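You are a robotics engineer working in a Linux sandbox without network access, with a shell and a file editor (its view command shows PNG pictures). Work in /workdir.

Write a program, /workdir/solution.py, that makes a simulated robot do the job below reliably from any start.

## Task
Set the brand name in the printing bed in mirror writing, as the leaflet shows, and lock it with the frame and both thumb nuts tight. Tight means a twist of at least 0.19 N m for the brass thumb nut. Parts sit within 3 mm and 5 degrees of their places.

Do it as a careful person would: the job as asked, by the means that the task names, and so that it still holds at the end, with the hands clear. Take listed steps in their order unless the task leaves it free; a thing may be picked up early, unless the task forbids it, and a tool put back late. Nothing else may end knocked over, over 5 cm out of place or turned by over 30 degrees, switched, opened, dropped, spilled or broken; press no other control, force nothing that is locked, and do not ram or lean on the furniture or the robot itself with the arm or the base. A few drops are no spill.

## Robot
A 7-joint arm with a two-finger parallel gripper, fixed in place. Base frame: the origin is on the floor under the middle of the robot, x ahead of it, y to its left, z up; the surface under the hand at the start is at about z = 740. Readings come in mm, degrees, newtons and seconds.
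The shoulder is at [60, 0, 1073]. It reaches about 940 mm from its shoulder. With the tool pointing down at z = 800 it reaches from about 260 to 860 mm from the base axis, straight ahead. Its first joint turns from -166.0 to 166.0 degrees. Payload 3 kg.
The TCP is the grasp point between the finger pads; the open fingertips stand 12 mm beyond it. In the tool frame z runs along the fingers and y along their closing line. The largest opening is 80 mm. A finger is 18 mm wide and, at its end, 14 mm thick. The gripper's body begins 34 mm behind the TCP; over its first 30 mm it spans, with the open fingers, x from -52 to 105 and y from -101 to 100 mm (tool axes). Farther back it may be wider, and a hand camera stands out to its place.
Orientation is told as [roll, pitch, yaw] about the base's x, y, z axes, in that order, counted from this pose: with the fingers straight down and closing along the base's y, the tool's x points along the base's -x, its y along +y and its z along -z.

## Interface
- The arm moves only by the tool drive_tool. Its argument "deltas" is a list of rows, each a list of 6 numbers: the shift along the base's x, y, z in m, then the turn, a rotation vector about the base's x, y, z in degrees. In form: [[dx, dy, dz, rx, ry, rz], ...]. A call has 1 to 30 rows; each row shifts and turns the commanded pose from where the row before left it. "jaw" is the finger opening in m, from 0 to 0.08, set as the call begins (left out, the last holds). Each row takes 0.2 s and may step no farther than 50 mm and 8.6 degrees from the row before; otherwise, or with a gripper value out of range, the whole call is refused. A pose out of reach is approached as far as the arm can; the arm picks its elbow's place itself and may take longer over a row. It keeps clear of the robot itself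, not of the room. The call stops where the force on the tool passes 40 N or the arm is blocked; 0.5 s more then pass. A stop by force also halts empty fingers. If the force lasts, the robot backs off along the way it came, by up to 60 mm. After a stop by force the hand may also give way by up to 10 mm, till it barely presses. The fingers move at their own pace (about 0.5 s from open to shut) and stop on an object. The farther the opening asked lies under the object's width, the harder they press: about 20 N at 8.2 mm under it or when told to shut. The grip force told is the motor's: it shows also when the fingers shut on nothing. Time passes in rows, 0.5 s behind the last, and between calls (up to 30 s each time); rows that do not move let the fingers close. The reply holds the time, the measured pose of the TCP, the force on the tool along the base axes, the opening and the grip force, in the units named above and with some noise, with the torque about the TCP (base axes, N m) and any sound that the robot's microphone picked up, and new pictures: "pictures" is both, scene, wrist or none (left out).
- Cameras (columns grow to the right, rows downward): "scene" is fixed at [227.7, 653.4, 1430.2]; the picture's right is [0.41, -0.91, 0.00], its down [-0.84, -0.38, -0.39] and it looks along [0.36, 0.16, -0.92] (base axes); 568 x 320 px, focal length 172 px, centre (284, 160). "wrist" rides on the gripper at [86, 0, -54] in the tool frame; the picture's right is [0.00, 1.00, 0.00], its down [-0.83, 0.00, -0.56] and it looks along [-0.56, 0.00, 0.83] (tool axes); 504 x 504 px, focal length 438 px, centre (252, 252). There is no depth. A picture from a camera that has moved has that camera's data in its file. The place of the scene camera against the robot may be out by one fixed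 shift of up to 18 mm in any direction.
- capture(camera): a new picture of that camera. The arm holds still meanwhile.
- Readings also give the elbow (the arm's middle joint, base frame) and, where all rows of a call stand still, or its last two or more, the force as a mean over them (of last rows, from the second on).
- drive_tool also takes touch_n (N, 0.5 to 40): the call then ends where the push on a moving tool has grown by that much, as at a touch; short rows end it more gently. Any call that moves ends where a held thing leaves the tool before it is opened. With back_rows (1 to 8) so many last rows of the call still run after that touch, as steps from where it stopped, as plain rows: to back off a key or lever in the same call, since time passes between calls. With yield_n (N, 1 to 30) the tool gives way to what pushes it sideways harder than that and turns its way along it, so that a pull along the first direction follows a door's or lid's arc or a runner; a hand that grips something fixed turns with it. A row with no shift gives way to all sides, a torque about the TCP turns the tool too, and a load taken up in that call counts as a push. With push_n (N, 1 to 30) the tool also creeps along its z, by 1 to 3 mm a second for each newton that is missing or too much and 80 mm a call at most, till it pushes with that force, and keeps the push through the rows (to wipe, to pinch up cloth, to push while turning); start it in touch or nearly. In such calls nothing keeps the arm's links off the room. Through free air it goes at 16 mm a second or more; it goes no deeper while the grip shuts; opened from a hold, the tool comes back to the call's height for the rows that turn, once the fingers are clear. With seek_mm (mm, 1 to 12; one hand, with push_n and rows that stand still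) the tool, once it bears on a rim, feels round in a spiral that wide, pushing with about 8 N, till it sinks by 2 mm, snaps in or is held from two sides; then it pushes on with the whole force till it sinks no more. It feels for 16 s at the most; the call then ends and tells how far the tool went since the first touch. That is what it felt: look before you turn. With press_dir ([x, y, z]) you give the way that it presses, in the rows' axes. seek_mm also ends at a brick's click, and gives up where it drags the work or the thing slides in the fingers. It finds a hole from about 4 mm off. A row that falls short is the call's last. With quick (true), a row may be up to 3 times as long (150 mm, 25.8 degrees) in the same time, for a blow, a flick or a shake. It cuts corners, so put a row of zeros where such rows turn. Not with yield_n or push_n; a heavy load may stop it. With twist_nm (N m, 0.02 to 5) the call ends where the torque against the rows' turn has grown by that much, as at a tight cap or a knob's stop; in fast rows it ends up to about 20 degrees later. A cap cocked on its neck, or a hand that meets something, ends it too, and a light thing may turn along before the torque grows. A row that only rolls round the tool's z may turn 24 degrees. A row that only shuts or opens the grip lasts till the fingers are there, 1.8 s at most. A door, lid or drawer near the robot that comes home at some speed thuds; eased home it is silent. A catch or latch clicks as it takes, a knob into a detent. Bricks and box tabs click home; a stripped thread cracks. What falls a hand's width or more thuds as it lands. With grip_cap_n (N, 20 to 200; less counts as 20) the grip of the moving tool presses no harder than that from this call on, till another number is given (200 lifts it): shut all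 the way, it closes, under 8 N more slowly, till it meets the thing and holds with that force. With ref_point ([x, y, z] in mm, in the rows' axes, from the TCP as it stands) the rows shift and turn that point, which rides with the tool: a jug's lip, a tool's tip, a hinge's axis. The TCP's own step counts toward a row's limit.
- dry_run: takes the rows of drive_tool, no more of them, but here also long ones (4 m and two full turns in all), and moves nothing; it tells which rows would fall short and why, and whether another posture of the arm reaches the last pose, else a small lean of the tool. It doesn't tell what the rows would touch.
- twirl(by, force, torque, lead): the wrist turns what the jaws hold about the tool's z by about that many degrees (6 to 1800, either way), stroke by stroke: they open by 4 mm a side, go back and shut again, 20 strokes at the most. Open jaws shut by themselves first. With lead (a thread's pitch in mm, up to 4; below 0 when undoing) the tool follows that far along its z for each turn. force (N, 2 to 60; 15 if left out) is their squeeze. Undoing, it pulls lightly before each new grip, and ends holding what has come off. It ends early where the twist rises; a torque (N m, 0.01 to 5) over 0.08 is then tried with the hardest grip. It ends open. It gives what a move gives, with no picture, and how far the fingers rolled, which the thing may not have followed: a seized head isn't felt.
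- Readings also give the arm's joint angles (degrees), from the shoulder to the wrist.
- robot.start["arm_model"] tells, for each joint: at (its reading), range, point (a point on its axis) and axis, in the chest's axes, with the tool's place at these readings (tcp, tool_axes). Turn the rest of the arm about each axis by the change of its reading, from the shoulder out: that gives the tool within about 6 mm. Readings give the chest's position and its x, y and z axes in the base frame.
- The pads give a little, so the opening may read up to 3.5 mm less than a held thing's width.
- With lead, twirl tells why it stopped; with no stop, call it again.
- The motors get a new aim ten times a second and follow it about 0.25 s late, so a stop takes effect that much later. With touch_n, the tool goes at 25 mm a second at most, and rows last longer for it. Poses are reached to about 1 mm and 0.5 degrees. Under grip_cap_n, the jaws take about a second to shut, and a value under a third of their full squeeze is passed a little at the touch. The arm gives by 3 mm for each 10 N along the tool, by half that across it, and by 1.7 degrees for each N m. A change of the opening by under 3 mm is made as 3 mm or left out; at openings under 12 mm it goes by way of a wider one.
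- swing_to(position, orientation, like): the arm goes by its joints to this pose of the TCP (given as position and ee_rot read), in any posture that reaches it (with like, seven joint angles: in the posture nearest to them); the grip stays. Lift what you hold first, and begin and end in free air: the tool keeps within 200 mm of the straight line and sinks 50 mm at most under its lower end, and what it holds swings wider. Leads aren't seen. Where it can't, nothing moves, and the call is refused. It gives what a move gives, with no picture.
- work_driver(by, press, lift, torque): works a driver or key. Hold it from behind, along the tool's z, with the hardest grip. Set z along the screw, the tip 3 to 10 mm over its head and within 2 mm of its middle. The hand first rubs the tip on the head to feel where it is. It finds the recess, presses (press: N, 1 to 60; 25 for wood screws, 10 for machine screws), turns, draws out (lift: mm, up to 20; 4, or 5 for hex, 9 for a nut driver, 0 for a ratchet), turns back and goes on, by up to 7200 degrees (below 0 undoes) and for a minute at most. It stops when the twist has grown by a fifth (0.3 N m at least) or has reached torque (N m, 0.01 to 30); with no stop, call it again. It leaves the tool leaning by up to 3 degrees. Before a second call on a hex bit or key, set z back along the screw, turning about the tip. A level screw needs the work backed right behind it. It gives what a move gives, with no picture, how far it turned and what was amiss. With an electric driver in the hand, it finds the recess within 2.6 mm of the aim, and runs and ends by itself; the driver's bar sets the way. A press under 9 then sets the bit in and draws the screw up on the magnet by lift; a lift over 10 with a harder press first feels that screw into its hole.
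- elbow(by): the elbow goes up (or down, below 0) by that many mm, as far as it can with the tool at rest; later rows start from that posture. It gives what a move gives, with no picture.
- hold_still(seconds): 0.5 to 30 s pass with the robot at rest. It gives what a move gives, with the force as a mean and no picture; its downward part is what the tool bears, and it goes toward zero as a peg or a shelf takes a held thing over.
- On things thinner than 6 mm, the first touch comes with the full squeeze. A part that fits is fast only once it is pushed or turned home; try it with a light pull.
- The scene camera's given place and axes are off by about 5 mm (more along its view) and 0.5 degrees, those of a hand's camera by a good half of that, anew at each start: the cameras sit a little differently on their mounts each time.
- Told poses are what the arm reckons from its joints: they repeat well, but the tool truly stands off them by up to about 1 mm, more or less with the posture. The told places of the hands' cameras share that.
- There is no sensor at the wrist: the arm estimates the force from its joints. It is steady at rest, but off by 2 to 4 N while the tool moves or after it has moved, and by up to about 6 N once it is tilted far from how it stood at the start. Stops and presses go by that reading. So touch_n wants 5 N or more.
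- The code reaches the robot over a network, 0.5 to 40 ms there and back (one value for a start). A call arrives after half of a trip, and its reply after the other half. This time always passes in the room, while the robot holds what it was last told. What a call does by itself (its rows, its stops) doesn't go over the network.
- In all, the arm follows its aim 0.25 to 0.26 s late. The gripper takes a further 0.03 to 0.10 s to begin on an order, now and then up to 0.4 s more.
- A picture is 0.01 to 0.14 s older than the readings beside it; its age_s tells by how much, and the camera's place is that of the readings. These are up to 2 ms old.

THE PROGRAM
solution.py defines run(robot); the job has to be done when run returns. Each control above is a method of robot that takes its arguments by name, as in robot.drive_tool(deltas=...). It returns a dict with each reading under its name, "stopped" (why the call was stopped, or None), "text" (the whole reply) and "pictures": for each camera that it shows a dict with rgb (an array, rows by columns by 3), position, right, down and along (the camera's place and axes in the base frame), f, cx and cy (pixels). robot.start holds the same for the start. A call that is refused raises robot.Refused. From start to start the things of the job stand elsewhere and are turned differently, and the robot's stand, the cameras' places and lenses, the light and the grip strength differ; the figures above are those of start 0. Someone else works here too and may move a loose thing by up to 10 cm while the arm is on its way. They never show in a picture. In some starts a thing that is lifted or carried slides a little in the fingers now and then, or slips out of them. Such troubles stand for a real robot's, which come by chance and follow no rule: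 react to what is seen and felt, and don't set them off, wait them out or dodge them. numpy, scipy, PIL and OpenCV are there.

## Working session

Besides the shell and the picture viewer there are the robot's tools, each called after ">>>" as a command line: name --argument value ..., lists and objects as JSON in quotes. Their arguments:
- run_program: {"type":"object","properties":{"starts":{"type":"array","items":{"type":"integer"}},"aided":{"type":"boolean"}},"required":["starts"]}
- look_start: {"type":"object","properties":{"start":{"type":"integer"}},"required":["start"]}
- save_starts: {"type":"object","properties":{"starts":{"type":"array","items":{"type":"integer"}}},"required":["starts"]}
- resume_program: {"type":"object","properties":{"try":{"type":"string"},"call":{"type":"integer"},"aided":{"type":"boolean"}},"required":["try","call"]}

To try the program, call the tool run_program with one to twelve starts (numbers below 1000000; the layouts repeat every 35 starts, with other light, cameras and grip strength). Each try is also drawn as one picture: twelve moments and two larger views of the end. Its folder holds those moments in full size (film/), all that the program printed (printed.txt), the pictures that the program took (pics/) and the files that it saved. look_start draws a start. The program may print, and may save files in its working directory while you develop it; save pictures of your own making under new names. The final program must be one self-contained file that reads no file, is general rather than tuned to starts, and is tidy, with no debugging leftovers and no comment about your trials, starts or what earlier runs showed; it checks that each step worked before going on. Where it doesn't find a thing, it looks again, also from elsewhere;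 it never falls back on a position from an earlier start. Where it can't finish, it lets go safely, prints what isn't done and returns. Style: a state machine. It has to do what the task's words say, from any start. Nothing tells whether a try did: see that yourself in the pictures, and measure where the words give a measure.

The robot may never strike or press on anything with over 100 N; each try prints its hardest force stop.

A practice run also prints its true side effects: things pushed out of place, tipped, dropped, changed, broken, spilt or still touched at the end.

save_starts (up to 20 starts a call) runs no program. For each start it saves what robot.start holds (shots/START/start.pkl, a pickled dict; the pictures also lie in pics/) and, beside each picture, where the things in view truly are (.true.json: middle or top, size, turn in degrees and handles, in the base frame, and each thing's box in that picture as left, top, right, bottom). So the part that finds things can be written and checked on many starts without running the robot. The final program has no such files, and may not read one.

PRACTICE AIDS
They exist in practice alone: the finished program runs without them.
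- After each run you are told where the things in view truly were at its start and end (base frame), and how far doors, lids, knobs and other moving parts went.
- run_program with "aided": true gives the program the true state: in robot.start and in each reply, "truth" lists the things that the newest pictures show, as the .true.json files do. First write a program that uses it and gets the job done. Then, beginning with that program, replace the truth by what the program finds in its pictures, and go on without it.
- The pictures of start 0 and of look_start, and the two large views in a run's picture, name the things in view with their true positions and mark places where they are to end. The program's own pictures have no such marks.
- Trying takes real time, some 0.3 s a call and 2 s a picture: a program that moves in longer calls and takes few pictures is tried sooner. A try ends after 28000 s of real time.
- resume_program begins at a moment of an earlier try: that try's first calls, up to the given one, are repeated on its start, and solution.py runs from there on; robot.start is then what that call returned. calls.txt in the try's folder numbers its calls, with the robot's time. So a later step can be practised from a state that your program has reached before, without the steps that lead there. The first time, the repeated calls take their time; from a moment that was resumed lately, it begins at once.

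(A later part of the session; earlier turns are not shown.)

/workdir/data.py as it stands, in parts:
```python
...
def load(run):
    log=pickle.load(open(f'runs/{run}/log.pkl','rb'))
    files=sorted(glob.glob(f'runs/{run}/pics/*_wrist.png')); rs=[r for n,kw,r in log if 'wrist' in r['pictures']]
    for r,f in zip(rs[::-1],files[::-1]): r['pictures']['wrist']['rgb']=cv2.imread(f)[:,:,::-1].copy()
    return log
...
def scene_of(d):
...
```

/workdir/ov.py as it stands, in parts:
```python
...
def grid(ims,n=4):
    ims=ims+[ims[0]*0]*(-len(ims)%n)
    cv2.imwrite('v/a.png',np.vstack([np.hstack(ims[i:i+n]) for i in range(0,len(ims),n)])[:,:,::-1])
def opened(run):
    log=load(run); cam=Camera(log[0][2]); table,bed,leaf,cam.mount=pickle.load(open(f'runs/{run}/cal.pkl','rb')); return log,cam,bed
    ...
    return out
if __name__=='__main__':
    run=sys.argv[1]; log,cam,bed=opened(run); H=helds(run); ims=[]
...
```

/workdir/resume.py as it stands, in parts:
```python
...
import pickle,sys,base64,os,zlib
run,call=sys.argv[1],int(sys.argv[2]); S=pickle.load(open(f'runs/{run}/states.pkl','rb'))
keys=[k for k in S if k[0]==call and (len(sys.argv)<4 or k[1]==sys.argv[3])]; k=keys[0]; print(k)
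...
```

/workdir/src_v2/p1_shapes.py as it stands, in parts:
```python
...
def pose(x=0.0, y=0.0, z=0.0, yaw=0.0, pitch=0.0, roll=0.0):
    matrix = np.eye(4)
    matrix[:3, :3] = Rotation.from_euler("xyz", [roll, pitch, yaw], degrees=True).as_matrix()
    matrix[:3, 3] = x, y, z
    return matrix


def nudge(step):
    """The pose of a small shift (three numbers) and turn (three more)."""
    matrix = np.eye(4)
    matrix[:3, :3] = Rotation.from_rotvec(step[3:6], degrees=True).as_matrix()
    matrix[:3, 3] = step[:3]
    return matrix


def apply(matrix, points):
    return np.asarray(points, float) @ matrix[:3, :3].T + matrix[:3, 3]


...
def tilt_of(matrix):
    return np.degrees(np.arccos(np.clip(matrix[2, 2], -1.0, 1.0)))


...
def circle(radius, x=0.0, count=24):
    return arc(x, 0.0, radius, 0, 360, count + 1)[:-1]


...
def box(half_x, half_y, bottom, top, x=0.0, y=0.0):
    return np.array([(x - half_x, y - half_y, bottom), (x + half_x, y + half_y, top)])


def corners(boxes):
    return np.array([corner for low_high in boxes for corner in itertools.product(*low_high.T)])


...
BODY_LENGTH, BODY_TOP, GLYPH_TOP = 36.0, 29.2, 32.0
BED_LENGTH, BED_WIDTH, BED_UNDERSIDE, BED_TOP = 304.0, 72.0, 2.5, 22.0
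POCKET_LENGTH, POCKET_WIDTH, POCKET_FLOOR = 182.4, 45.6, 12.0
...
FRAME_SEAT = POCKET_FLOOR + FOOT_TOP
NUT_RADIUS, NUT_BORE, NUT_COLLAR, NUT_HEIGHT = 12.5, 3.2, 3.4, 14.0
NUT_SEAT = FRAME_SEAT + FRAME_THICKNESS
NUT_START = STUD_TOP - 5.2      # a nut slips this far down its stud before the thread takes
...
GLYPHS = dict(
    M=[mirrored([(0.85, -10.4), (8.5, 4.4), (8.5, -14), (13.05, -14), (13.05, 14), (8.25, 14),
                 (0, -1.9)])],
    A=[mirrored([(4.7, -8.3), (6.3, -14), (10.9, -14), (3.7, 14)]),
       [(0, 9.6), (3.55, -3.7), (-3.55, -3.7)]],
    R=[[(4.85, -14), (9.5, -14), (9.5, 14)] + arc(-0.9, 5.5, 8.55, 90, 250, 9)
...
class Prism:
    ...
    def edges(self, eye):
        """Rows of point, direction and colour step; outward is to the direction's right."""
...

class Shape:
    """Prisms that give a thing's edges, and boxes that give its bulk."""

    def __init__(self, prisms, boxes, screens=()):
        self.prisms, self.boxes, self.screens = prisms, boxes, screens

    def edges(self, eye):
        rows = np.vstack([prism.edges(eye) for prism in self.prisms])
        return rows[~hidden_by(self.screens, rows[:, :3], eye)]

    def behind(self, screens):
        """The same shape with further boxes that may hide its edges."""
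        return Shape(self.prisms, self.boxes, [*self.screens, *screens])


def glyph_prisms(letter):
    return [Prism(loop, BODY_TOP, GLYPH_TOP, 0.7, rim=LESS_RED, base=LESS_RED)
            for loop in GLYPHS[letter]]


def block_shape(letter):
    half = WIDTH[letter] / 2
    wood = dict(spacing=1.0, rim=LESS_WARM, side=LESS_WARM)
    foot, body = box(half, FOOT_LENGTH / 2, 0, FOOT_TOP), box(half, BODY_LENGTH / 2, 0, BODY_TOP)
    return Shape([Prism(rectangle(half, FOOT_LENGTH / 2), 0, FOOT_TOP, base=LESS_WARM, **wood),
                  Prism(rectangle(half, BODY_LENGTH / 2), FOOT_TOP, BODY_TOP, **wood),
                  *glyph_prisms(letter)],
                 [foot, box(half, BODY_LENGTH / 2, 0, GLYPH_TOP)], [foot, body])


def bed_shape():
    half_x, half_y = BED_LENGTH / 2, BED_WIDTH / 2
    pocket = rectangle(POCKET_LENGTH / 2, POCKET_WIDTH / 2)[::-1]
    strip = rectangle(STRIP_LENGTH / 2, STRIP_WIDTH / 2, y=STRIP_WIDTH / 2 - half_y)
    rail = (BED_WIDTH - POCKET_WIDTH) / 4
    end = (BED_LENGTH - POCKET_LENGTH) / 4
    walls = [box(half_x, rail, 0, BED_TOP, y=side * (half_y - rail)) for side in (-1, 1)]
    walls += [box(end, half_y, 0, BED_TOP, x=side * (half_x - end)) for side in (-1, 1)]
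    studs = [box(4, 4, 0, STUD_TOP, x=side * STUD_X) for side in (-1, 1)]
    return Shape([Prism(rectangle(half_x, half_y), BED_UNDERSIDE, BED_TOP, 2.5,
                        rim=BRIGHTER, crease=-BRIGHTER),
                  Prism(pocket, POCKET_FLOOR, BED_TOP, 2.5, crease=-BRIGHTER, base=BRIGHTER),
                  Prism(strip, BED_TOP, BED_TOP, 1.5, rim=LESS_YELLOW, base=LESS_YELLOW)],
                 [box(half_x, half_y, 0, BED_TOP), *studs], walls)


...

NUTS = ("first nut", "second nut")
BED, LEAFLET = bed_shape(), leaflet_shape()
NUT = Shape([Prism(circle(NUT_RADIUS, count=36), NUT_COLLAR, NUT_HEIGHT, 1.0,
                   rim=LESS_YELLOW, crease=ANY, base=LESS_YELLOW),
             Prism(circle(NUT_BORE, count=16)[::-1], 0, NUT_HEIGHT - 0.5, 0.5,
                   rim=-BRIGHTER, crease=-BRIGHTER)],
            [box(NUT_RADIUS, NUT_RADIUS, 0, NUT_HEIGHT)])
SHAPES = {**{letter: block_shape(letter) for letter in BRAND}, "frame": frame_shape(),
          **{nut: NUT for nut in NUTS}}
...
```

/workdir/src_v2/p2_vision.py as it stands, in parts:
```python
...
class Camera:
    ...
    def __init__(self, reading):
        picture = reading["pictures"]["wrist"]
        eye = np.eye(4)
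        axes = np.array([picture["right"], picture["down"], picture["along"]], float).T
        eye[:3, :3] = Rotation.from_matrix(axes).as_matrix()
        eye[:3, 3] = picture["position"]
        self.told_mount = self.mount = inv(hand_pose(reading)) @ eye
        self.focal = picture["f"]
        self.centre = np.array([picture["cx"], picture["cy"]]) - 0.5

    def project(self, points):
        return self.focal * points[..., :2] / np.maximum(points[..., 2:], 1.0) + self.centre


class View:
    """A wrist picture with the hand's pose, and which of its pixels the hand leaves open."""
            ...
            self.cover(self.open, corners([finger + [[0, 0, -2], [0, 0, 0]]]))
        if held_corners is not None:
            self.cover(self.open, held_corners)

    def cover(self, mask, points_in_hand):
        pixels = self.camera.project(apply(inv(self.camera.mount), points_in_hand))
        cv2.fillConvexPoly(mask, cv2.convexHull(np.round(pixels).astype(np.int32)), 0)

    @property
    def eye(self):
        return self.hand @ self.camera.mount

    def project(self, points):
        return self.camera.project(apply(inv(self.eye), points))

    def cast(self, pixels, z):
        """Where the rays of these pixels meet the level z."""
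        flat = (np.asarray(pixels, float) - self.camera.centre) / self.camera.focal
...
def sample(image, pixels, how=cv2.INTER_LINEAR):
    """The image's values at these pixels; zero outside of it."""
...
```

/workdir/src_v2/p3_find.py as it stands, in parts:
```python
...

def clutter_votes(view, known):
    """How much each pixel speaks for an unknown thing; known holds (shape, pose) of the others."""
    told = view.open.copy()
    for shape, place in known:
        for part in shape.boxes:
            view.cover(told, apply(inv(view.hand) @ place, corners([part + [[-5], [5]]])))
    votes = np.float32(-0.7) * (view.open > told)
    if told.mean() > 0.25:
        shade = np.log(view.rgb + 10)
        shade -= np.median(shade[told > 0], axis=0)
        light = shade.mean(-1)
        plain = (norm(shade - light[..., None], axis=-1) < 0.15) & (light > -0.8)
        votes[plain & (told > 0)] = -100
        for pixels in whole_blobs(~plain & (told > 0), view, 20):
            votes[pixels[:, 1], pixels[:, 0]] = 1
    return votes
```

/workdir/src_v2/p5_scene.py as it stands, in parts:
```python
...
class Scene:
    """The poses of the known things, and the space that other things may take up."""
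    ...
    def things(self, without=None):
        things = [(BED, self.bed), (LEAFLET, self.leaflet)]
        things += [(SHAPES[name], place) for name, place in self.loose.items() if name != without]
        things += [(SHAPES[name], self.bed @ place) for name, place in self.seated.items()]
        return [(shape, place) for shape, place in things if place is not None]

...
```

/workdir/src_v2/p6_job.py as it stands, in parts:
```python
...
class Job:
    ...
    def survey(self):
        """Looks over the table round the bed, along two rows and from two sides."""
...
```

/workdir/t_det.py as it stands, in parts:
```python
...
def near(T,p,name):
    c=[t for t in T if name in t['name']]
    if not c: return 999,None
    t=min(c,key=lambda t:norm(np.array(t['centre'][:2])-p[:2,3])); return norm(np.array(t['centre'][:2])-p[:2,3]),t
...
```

View /workdir/v/a.png

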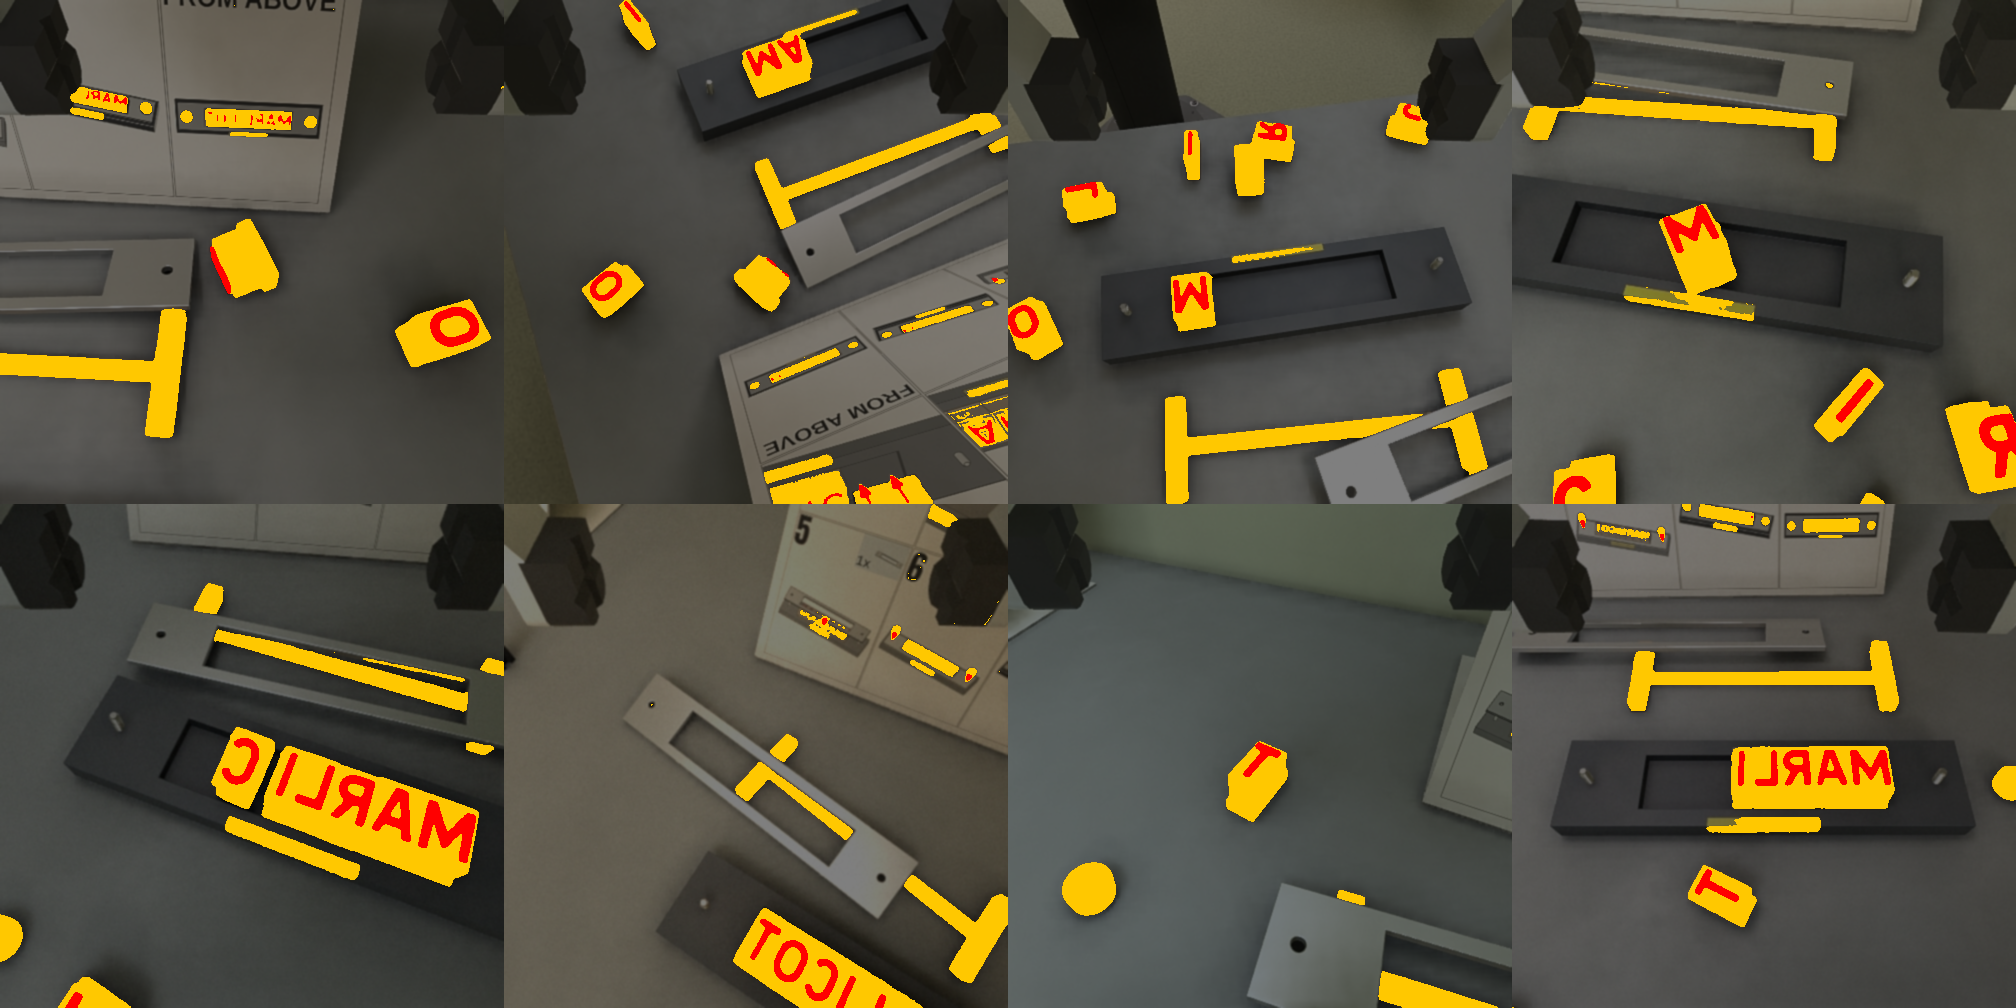

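```bash
cd /workdir && python3 - <<'EOF'
p='src/p1_shapes.py'; s=open(p).read()
s=s.replace('''class Shape:
    """Prisms that give a thing's edges, and boxes that give its bulk."""

    def __init__(self, prisms, boxes, screens=()):
        self.prisms, self.boxes, self.screens = prisms, boxes, screens
''','''class Shape:
    """Prisms that give a thing's edges, boxes that give its bulk, and boxes that hide edges.

    Its solids are the corners of the convex pieces that make up its silhouette.
    """

    def __init__(self, prisms, boxes, screens=(), solids=None, glyph=()):
        self.prisms, self.boxes, self.screens, self.glyph = prisms, boxes, screens, glyph
        self.solids = solids or [corners([part]) for part in boxes]
        self.outline = np.vstack([np.empty((0, 3)), *self.solids, *glyph])
''')
s=s.replace('''def glyph_prisms(letter):''','''def extruded(outline, *levels):
    return np.array([(x, y, z) for z in levels for x, y in outline])


def glyph_prisms(letter):''')
s=s.replace('''                 [foot, box(half, BODY_LENGTH / 2, 0, GLYPH_TOP)], [foot, body])''','''                 [foot, box(half, BODY_LENGTH / 2, 0, GLYPH_TOP)], [foot, body],
                 [corners([foot]), corners([body])],
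                 [extruded(loop, z) for z in (BODY_TOP, GLYPH_TOP) for loop in GLYPHS[letter]])''')
s=s.replace('''            [box(NUT_RADIUS, NUT_RADIUS, 0, NUT_HEIGHT)])''','''            [box(NUT_RADIUS, NUT_RADIUS, 0, NUT_HEIGHT)],
            solids=[extruded(circle(NUT_RADIUS, count=12), NUT_COLLAR, NUT_HEIGHT),
                    extruded(circle(COLLAR_RADIUS, count=12), 0, NUT_COLLAR)])''')
s=s.replace("NUT_SEAT = FRAME_SEAT","COLLAR_RADIUS = 8.0\nNUT_SEAT = FRAME_SEAT")
s=s.replace('''                 [box(half_x, half_y, 0, BED_TOP), *studs], walls)''','''                 [box(half_x, half_y, 0, POCKET_FLOOR), *walls, *studs], walls)''')
open(p,'w').write(s)
p='src/p3_find.py'; s=open(p).read()
s=s.replace('''def clutter_votes(''','''# The kinds of colour, and what a pixel of each kind counts in the four zones of a silhouette:
# outside, in a ring round it, on its body and on its glyph.
OTHER, WOOD, RED, BRASS, HIDDEN = range(5)
BLOCK_MERITS = [(0, 0, -2, -2), (0, -1, 2, -1), (0, -1, -1, 4), (0, 0, -2, -2), (0, 0, 0, 0)]
NUT_MERITS = [(0, 0, -2, 0), (0, 0, 0, 0), (0, 0, -2, 0), (0, -1, 2, 0), (0, 0, 0, 0)]
QUARTER_TURNS = [nudge([0, 0, 0, *turn])
                 for turn in Rotation.create_group("O").as_rotvec(degrees=True)]


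def colour_kinds(view, known):
    """The kind of each pixel's colour; warm ones that the known things account for are hidden."""
    red, green, blue = np.log(view.rgb + 10).transpose(2, 0, 1)
    redness, yellowness = (step - np.median(step) for step in (red - green, green - blue))
    warm = (redness + yellowness > 0.35) & (redness > 0.05)
    untold = view.open.copy()
    for shape, place in known:
        if shape not in (BED, SHAPES["frame"]):
            view.cover_thing(untold, shape, place, 1.0)
    return np.select([(view.open == 0) | warm & (untold == 0), ~warm, redness > yellowness + 0.3,
                      yellowness > 0.85], [HIDDEN, OTHER, RED, BRASS], WOOD).astype(np.uint8)


class Silhouettes:
    """Finds a block or a nut that lies anyhow, by the colours that several views show."""

    def __init__(self, views, shape, known, table):
        self.views, self.shape, self.table = views, shape, table
        self.kinds = [colour_kinds(view, known) for view in views]
        self.cameras = [inv(view.eye) for view in views]
        self.merits = np.array(NUT_MERITS if shape is NUT else BLOCK_MERITS)
        self.middle = pose(z=shape.outline[:, 2].max() / 2)
        self.random = np.random.default_rng(0)

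    def lumps(self, near, reach):
        """The likeliest points for the part's middle, within reach of a point."""
        steps = np.arange(-reach, reach, 4.0)
        cells = np.stack(np.meshgrid(near[0] + steps, near[1] + steps,
                                     self.table + np.arange(7.0, 65.0, 6.0)), -1).reshape(-1, 3)
        total, count = np.zeros((2, len(cells)))
        for view, kinds in zip(self.views, self.kinds):
            merit = np.float32(self.merits[:, 2:].max(1).clip(-2, 2))[kinds]
            pixels = view.project(cells)
            total += sample(cv2.GaussianBlur(merit, (0, 0), 8), pixels)
            count += sample(view.open, pixels, cv2.INTER_NEAREST)
        score = np.where(count >= 2, total / (count + 0.5), 0)
        for _ in range(5):
            if score.max() > 0.4:
                best = cells[np.argmax(score)]
                score[norm(cells - best, axis=1) < 30] = 0
                yield best

    def likeness(self, place):
        """How well the views bear out this pose of the part; about 1 at best."""
        merit, area = 0.0, 1.0
        cuts = np.cumsum([len(points) for points in (*self.shape.solids, *self.shape.glyph)])
        for view, camera, kinds in zip(self.views, self.cameras, self.kinds):
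            in_camera = camera @ place
            pixels = view.camera.project(apply(in_camera, self.shape.outline))
            low, high = np.int32(pixels.min(0)) - 6, np.int32(pixels.max(0)) + 8
            if low.min() < 0 or (high > kinds.shape[::-1]).any():
                continue
            *pieces, _ = np.split(np.int32((pixels - low) * 8), cuts)
            hulls = [cv2.convexHull(piece) for piece in pieces[:len(self.shape.solids)]]
            loops = pieces[len(hulls):]
            layers = [([hull], 2) for hull in hulls]
            glyph = [(loops[:len(loops) // 2], 3), (loops[len(loops) // 2:], 3)] if loops else []
            faces_eye = -in_camera[:3, 3] @ in_camera[:3, 2] > BODY_TOP
            zones = cv2.polylines(np.zeros((high - low)[::-1], np.uint8), hulls, True, 1, 9, shift=3)
            for outlines, zone in layers + glyph if faces_eye else glyph + layers:
                cv2.fillPoly(zones, outlines, zone, shift=3)
            counts = cv2.calcHist([kinds[low[1]:high[1], low[0]:high[0]], zones], [0, 1], None,
                                  [5, 4], [0, 5, 0, 4]) * (in_camera[2, 3] / 300) ** 2
            merit += (counts * self.merits).sum()
            area += 2 * counts[:, 2:].sum()
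        sunk = max(0.0, self.table - 0.5 - apply(place, self.shape.outline)[:, 2].min())
        return merit / max(area, 1e4 if self.shape is not NUT else 3e3) - 0.03 * sunk

    def moved(self, place, step):
        return place @ self.middle @ step @ inv(self.middle)

    def improved(self, places, count, steps, size):
        """The best of the poses, each improved by random steps, the best first."""
        scored = []
        for place in sorted(places, key=self.likeness)[-count:]:
            best = self.likeness(place)
            for step in self.random.normal(size=(steps, 6)) * size * (1, 1, 1, 3, 3, 3):
                trial = self.moved(place, nudge(step * (self.random.random(6) < 0.5)))
                likeness = self.likeness(trial)
                if likeness > best:
                    best, place = likeness, trial
            scored.append((best, len(scored), place))
        return [place for _, _, place in sorted(scored, reverse=True)]

    def find(self, near, reach):
        """The part's pose within reach of a point, or None."""
        found, best = None, 0.5
        for point in self.lumps(near, reach):
            places = [pose(*point, yaw) @ turn @ inv(self.middle)
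                      for yaw in range(0, 90, 15) for turn in QUARTER_TURNS]
            places = self.improved(self.improved(places, 24, 30, 3.0), 4, 100, 2.0)
            places += [self.moved(places[0], turn) for turn in QUARTER_TURNS]
            place = self.improved(self.improved(places, 20, 50, 1.5), 4, 200, 0.7)[0]
            if self.likeness(place) > best:
                found, best = place, self.likeness(place)
            if best > 0.8:
                break
        return found


def clutter_votes(''')
s=s.replace('''        for part in shape.boxes:
            view.cover(told, apply(inv(view.hand) @ place, corners([part + [[-5], [5]]])))
''','''        view.cover_thing(told, shape, place, 5.0)
''')
open(p,'w').write(s)
p='src/p2_vision.py'; s=open(p).read()
s=s.replace('''    @property
    def eye(self):''','''    def cover_thing(self, mask, shape, place, margin):
        for part in shape.boxes:
            self.cover(mask, apply(inv(self.hand) @ place, corners([part + [[-margin], [margin]]])))

    @property
    def eye(self):''')
open(p,'w').write(s)
EOF
./build.sh clean
cat > t_sil.py <<'EOF'
from ov import *
import time
def scene_at(run,call):
    S=pickle.load(open(f'runs/{run}/states.pkl','rb')); k=max(k for k in S if k[0]<=call); jv,g,sv,_,_,_=pickle.loads(S[k]); sc=Scene(740); vars(sc).update(sv); return sc,jv
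def sil(view,shape,P,size=75):
    im=cv2.resize(np.clip(view.rgb,0,255).astype(np.uint8),None,fx=3,fy=3,interpolation=cv2.INTER_CUBIC)
    f=lambda p:np.int32((view.project(apply(P,p))+.5)*3)
    for s in shape.solids: cv2.polylines(im,[cv2.convexHull(f(s))],True,(0,255,255),1)
    for g in shape.glyph[len(shape.glyph)//2:]: cv2.polylines(im,[f(g)],True,(0,0,255),1)
    c=f([0,0,12]); im=cv2.copyMakeBorder(im,*[2*size]*4,0); c=np.clip(c,0,1511); return im[c[1]:c[1]+4*size,c[0]:c[0]+4*size][::-1,::-1].copy()
def pp(M): return '('+' '.join('%.1f'%v for v in M[:3,3])+' | '+' '.join('%.1f'%v for v in Rotation.from_matrix(M[:3,:3]).as_euler('xyz',degrees=True))+')'
if __name__=='__main__':
  ims=[]
  for run,name,a in (('017_start19','R',77),('017_start27','A',53),('017_start32','M',44),('017_start34','C',141)):
    log,cam,bed=opened(run); sc,jv=scene_at(run,a)
    V=[View(log[i][2],cam) for i in range(a+1,a+5) if 'wrist' in log[i][2]['pictures']]
    hint=sc.loose[name]; t=time.time()
    S=Silhouettes(V,SHAPES[name],sc.things(without=name),sc.table); P=S.find(hint[:3,3],150)
    tr=[t_ for i in range(a,a+5) for t_ in log[i][2].get('truth',[]) if t_['name']==f'letter {name.lower()} block'][-1]
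    print(run,len(V),'%.1fs'%(time.time()-t),pp(P@S.middle),'tilt %.0f like %.2f'%(tilt_of(P),S.likeness(P)),tr['centre'],tr['yaw'],tr['tilt'],'hint',pp(hint),[np.round(x).tolist() for x in S.lumps(hint[:3,3],150)])
    ims+=[sil(v,SHAPES[name],P) for v in V]+[np.zeros((300,300,3),np.uint8)]*(4-len(V))
  grid(ims,4)
EOF
python3 t_sil.py
```

```text
017_start19 4 1.3s (845.2 50.1 752.0 | -42.6 88.9 75.2) tilt 89 like 0.88 [844.0, 50.0, 751.0] -63.0 90 hint (835.3 43.5 740.5 | 0.0 0.0 88.7) [[845.0, 50.0, 754.0], [841.0, 50.0, 784.0], [773.0, 94.0, 748.0], [777.0, 86.0, 778.0], [745.0, 90.0, 760.0]]
017_start27 4 5.0s (583.9 188.2 756.5 | 177.6 1.4 -96.6) tilt 177 like 0.64 [584.0, 188.0, 756.0] -95.0 180 hint (688.3 181.6 740.2 | 0.0 0.0 -73.7) [[590.0, 188.0, 753.0], [814.0, 100.0, 753.0], [594.0, 188.0, 783.0], [806.0, 320.0, 747.0], [546.0, 216.0, 765.0]]
017_start32 4 1.1s (392.3 535.0 774.6 | -18.9 1.0 -10.8) tilt 19 like 1.10 [393.0, 536.0, 774.0] -11.0 17 hint (420.0 501.7 740.3 | 0.0 0.0 -29.3) [[394.0, 536.0, 777.0], [390.0, 536.0, 747.0], [522.0, 568.0, 753.0], [394.0, 516.0, 801.0], [374.0, 516.0, 765.0]]
017_start34 4 1.2s (258.4 459.3 773.0 | 14.1 -0.5 -47.6) tilt 14 like 0.96 [258.0, 460.0, 773.0] -48.0 15 hint (263.0 455.9 740.3 | 0.0 0.0 -45.0) [[257.0, 458.0, 771.0], [261.0, 458.0, 801.0], [269.0, 474.0, 747.0], [289.0, 602.0, 759.0], [409.0, 470.0, 747.0]]
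```

View /workdir/v/a.png

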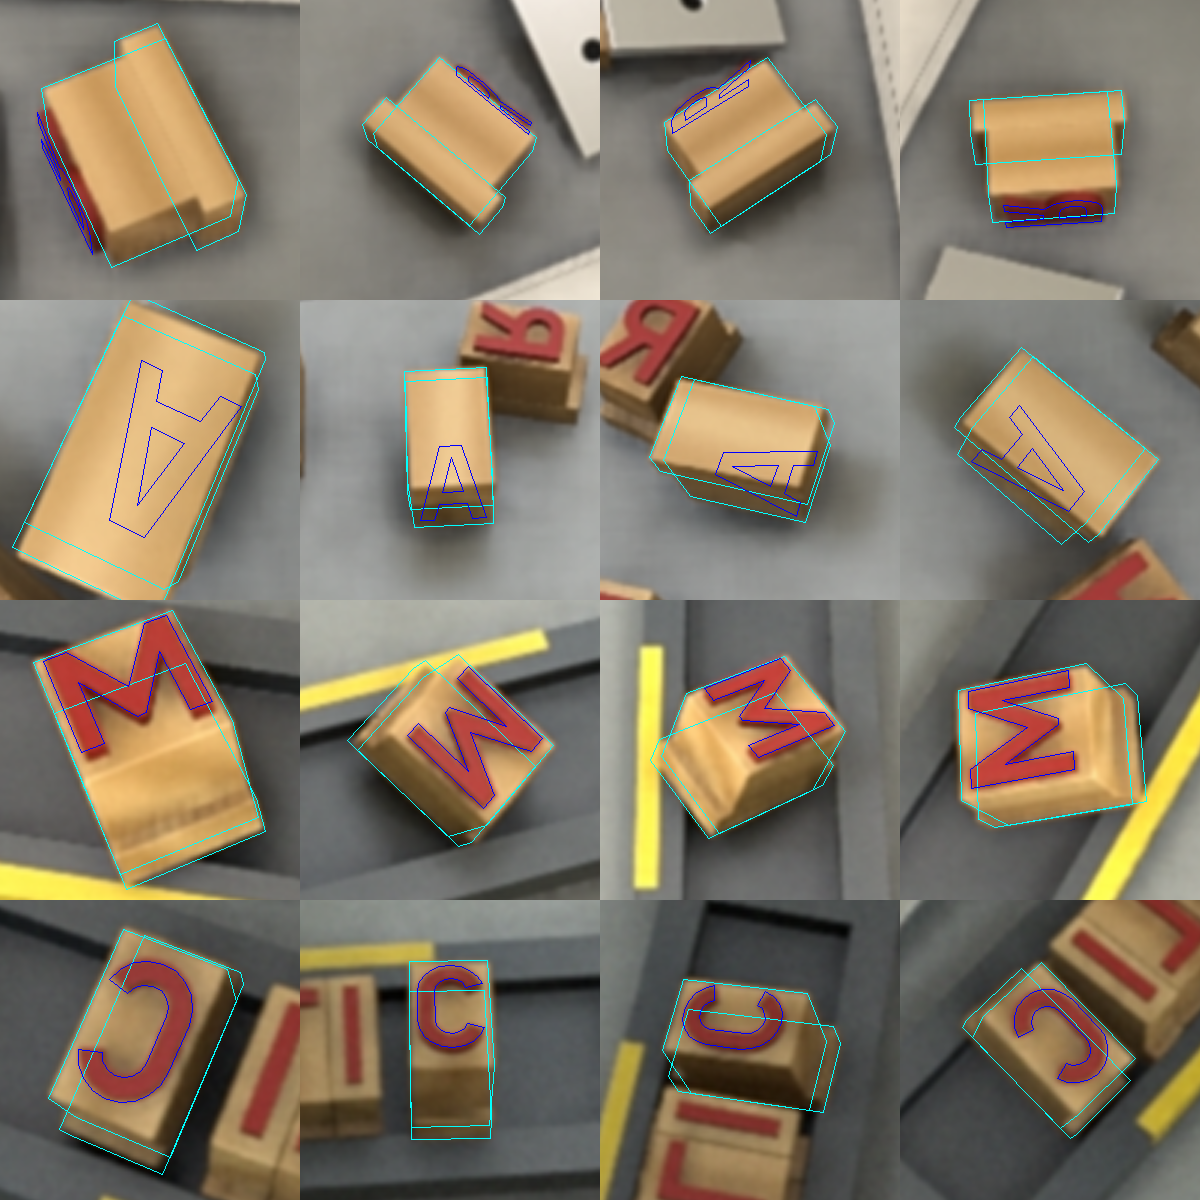

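```bash
cd /workdir && cat > t_sil2.py <<'EOF'
from t_sil import *
import multiprocessing as mp
cv2.setNumThreads(1)
def one(run):
    d=survey(run); sc=scene_of(d); out=[]; Y={'b':[],'n':[]}
    for v in d['views']:
        sh=np.log(v.rgb+10); rg,gb=sh[...,0]-sh[...,1],sh[...,1]-sh[...,2]; rg-=np.median(rg); gb-=np.median(gb)
        for n,P in sc.loose.items():
            if n=='frame': continue
            m=np.ones((504,504),np.uint8); v.cover_thing(m,SHAPES[n],P,-3.5 if n in NUTS else -2); m=(m==0)&(v.open>0)&(rg<gb+.3)
            Y['n' if n in NUTS else 'b'].append(gb[m])
    out.append(run+' yellow wood %s brass %s'%tuple(np.percentile(np.concatenate(Y[k]),[2,10,50,90,98]).round(2) for k in 'bn'))
    for n in ('I','M','first nut'):
        S=Silhouettes(d['views'],SHAPES[n],sc.things(without=n),sc.table); t=time.time(); P=S.find(sc.bed[:3,3],560); t=time.time()-t
        e='None' if P is None else pp(inv(sc.loose[n])@P)+' %.2f'%S.likeness(P)
        S=Silhouettes(d['views'],SHAPES[n],sc.things(),sc.table); F=S.find(sc.bed[:3,3],560)
        out.append(f'   {n} {e} {t:.0f}s  absent: '+('None' if F is None else pp(inv(sc.bed)@F)+' %.2f'%S.likeness(F)))
    return '\n'.join(out)
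with mp.Pool(os.cpu_count()) as p: print('\n'.join(p.map(one,SURVEYS)))
EOF
nproc; time python3 t_sil2.py
```

```text
2
010_start0 yellow wood [0.2  0.24 0.3  0.38 0.42] brass [-0.    0.1   0.87  1.17  1.27]
   I (475.5 -306.6 22.0 | 76.7 -5.6 90.2) 0.82 3s  absent: (-427.3 -85.2 22.0 | 76.7 -5.6 -62.0) 0.82
   M (0.9 0.9 1.6 | 3.2 -1.1 -0.2) 0.78 8s  absent: (-425.8 -86.3 23.5 | -69.8 -12.4 100.5) 0.64
   first nut None 4s  absent: None
010_start27 yellow wood [0.19 0.23 0.31 0.4  0.44] brass [0.27 0.42 0.89 1.19 1.22]
   I (0.7 -1.2 0.7 | 0.7 -2.0 -1.0) 0.78 7s  absent: (-426.7 -88.0 22.7 | -82.5 12.2 104.3) 0.78
   M (1.4 -0.6 0.2 | -0.6 -2.6 1.3) 1.07 2s  absent: (-451.2 -90.2 34.9 | 129.9 -10.6 83.1) 0.63
   first nut None 6s  absent: None
011_start18 yellow wood [0.2  0.24 0.32 0.4  0.44] brass [-0.04  0.01  0.72  1.05  1.17]
   I (430.0 -98.5 21.0 | 75.2 2.5 32.3) 0.81 4s  absent: (-427.3 -88.8 22.5 | 83.2 -14.0 -80.2) 0.78
   M (-0.2 -0.7 1.4 | -3.3 -0.2 -0.0) 0.96 2s  absent: (-452.1 -88.0 33.1 | 127.7 -7.4 75.8) 0.64
   first nut None 2s  absent: None
011_start19 yellow wood [0.2  0.24 0.31 0.4  0.44] brass [0.02 0.05 0.68 1.03 1.17]
   I (571.7 -178.1 22.5 | 79.7 -10.9 97.7) 0.76 7s  absent: (-427.2 -86.4 22.5 | 79.7 -10.9 -66.9) 0.76
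   M (-1.2 0.7 1.6 | -0.6 3.7 0.4) 0.98 2s  absent: (-432.8 -103.1 23.5 | 67.3 -19.4 -147.3) 0.62
   first nut None 0s  absent: None
011_start21 yellow wood [0.13 0.21 0.3  0.39 0.43] brass [0.31 0.47 0.96 1.18 1.23]
   I None 3s  absent: None
   M (-0.0 -1.4 0.6 | -0.7 -0.9 -0.0) 0.65 6s  absent: None
   first nut None 3s  absent: None
011_start25 yellow wood [0.21 0.25 0.32 0.4  0.45] brass [0.27 0.66 0.96 1.18 1.23]
   I (321.4 395.1 22.3 | -81.3 -4.4 -70.6) 0.67 8s  absent: (-429.9 -98.7 22.3 | -81.3 -4.4 48.8) 0.67
   M (0.5 -0.5 0.4 | -1.5 -0.4 0.6) 0.87 2s  absent: None
   first nut (-4.9 7.0 14.8 | 138.1 69.7 86.8) 0.73 8s  absent: None
011_start26 yellow wood [0.21 0.25 0.32 0.38 0.43] brass [0.3  0.56 0.98 1.14 1.21]
   I (633.0 272.1 22.8 | -83.0 15.9 -63.1) 0.56 8s  absent: (-428.4 -84.4 22.8 | -83.0 15.9 116.5) 0.56
   M (0.9 0.1 0.8 | -1.1 -1.1 1.4) 0.99 3s  absent: None
   first nut None 8s  absent: None
011_start30 yellow wood [0.2  0.25 0.33 0.4  0.44] brass [0.36 0.54 0.9  1.08 1.13]
   I (631.5 279.2 22.9 | 84.2 -15.2 144.0) 0.75 8s  absent: (-428.9 -84.5 22.9 | 84.2 -15.2 -63.7) 0.75
   M (-0.2 -0.2 0.5 | -1.6 0.7 1.9) 0.95 2s  absent: (-443.2 -75.7 29.3 | 103.8 21.6 15.9) 0.61
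   first nut None 5s  absent: None
011_start32 yellow wood [0.2  0.24 0.32 0.39 0.43] brass [0.33 0.73 1.05 1.2  1.27]
   I (0.8 0.4 -0.2 | 0.5 -2.1 0.6) 0.80 6s  absent: (-427.4 -85.4 22.5 | -82.2 14.7 112.4) 0.75
   M (1.0 0.1 0.6 | 0.2 -1.9 0.6) 1.02 2s  absent: (-426.0 -88.3 22.2 | 67.9 9.2 -88.6) 0.65
   first nut (-1.8 -4.3 4.3 | 32.0 -14.7 178.5) 0.75 6s  absent: None
011_start33 yellow wood [0.19 0.23 0.3  0.4  0.44] brass [0.38 0.63 0.94 1.12 1.17]
   I (265.9 581.1 21.4 | 77.3 5.7 92.1) 0.81 2s  absent: (-429.3 -98.8 21.4 | 77.3 5.7 -132.2) 0.81
   M (-1.7 -0.9 1.1 | -1.4 3.0 0.1) 0.99 3s  absent: (-426.2 -86.3 22.8 | -69.2 -12.8 100.5) 0.64
   first nut None 3s  absent: None
011_start34 yellow wood [0.21 0.25 0.32 0.4  0.44] brass [0.35 0.69 0.92 1.09 1.17]
   I (372.2 664.4 22.3 | 81.7 6.0 90.1) 0.69 8s  absent: (-429.7 -97.8 22.3 | 81.7 6.0 -131.7) 0.69
   M (-1.7 -1.0 1.3 | -1.6 3.3 -1.6) 0.99 3s  absent: (-426.7 -88.9 22.9 | 73.8 4.7 -89.1) 0.51
   first nut (-8.3 1.2 16.1 | -100.8 7.2 -99.0) 0.61 6s  absent: None
011_start4 yellow wood [0.19 0.24 0.31 0.4  0.44] brass [-0.05 -0.01  0.5   1.04  1.18]
   I (394.0 509.3 21.3 | 74.9 -5.1 168.6) 0.81 2s  absent: (-426.9 -86.4 21.3 | 74.9 -5.1 -67.2) 0.81
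   M (0.6 0.6 0.9 | 2.6 -0.2 -0.9) 0.86 2s  absent: (-444.4 -76.3 28.6 | -105.5 -22.2 -159.5) 0.61
   first nut None 5s  absent: None
011_start6 yellow wood [0.21 0.25 0.32 0.4  0.45] brass [0.14 0.29 0.9  1.16 1.27]
   I (0.1 0.7 -0.3 | 0.1 0.0 -179.3) 0.79 8s  absent: (-427.7 -84.7 22.1 | -80.4 12.5 117.0) 0.66
   M (0.7 0.5 1.6 | 1.5 -1.6 1.2) 0.97 2s  absent: (-425.6 -83.3 23.8 | -68.0 -19.9 115.0) 0.52
   first nut None 4s  absent: None
011_start9 yellow wood [0.21 0.26 0.33 0.4  0.45] brass [0.33 0.6  0.98 1.14 1.22]
   I (109.3 422.8 23.7 | -84.8 -0.2 -90.8) 0.53 7s  absent: (-435.5 -103.0 23.7 | -84.8 -0.2 11.5) 0.53
   M (3.6 3.1 11.5 | 8.2 3.0 -2.4) 0.65 6s  absent: None
   first nut None 4s  absent: None
real	4m24.684s
user	7m45.805s
sys	0m4.256s
```

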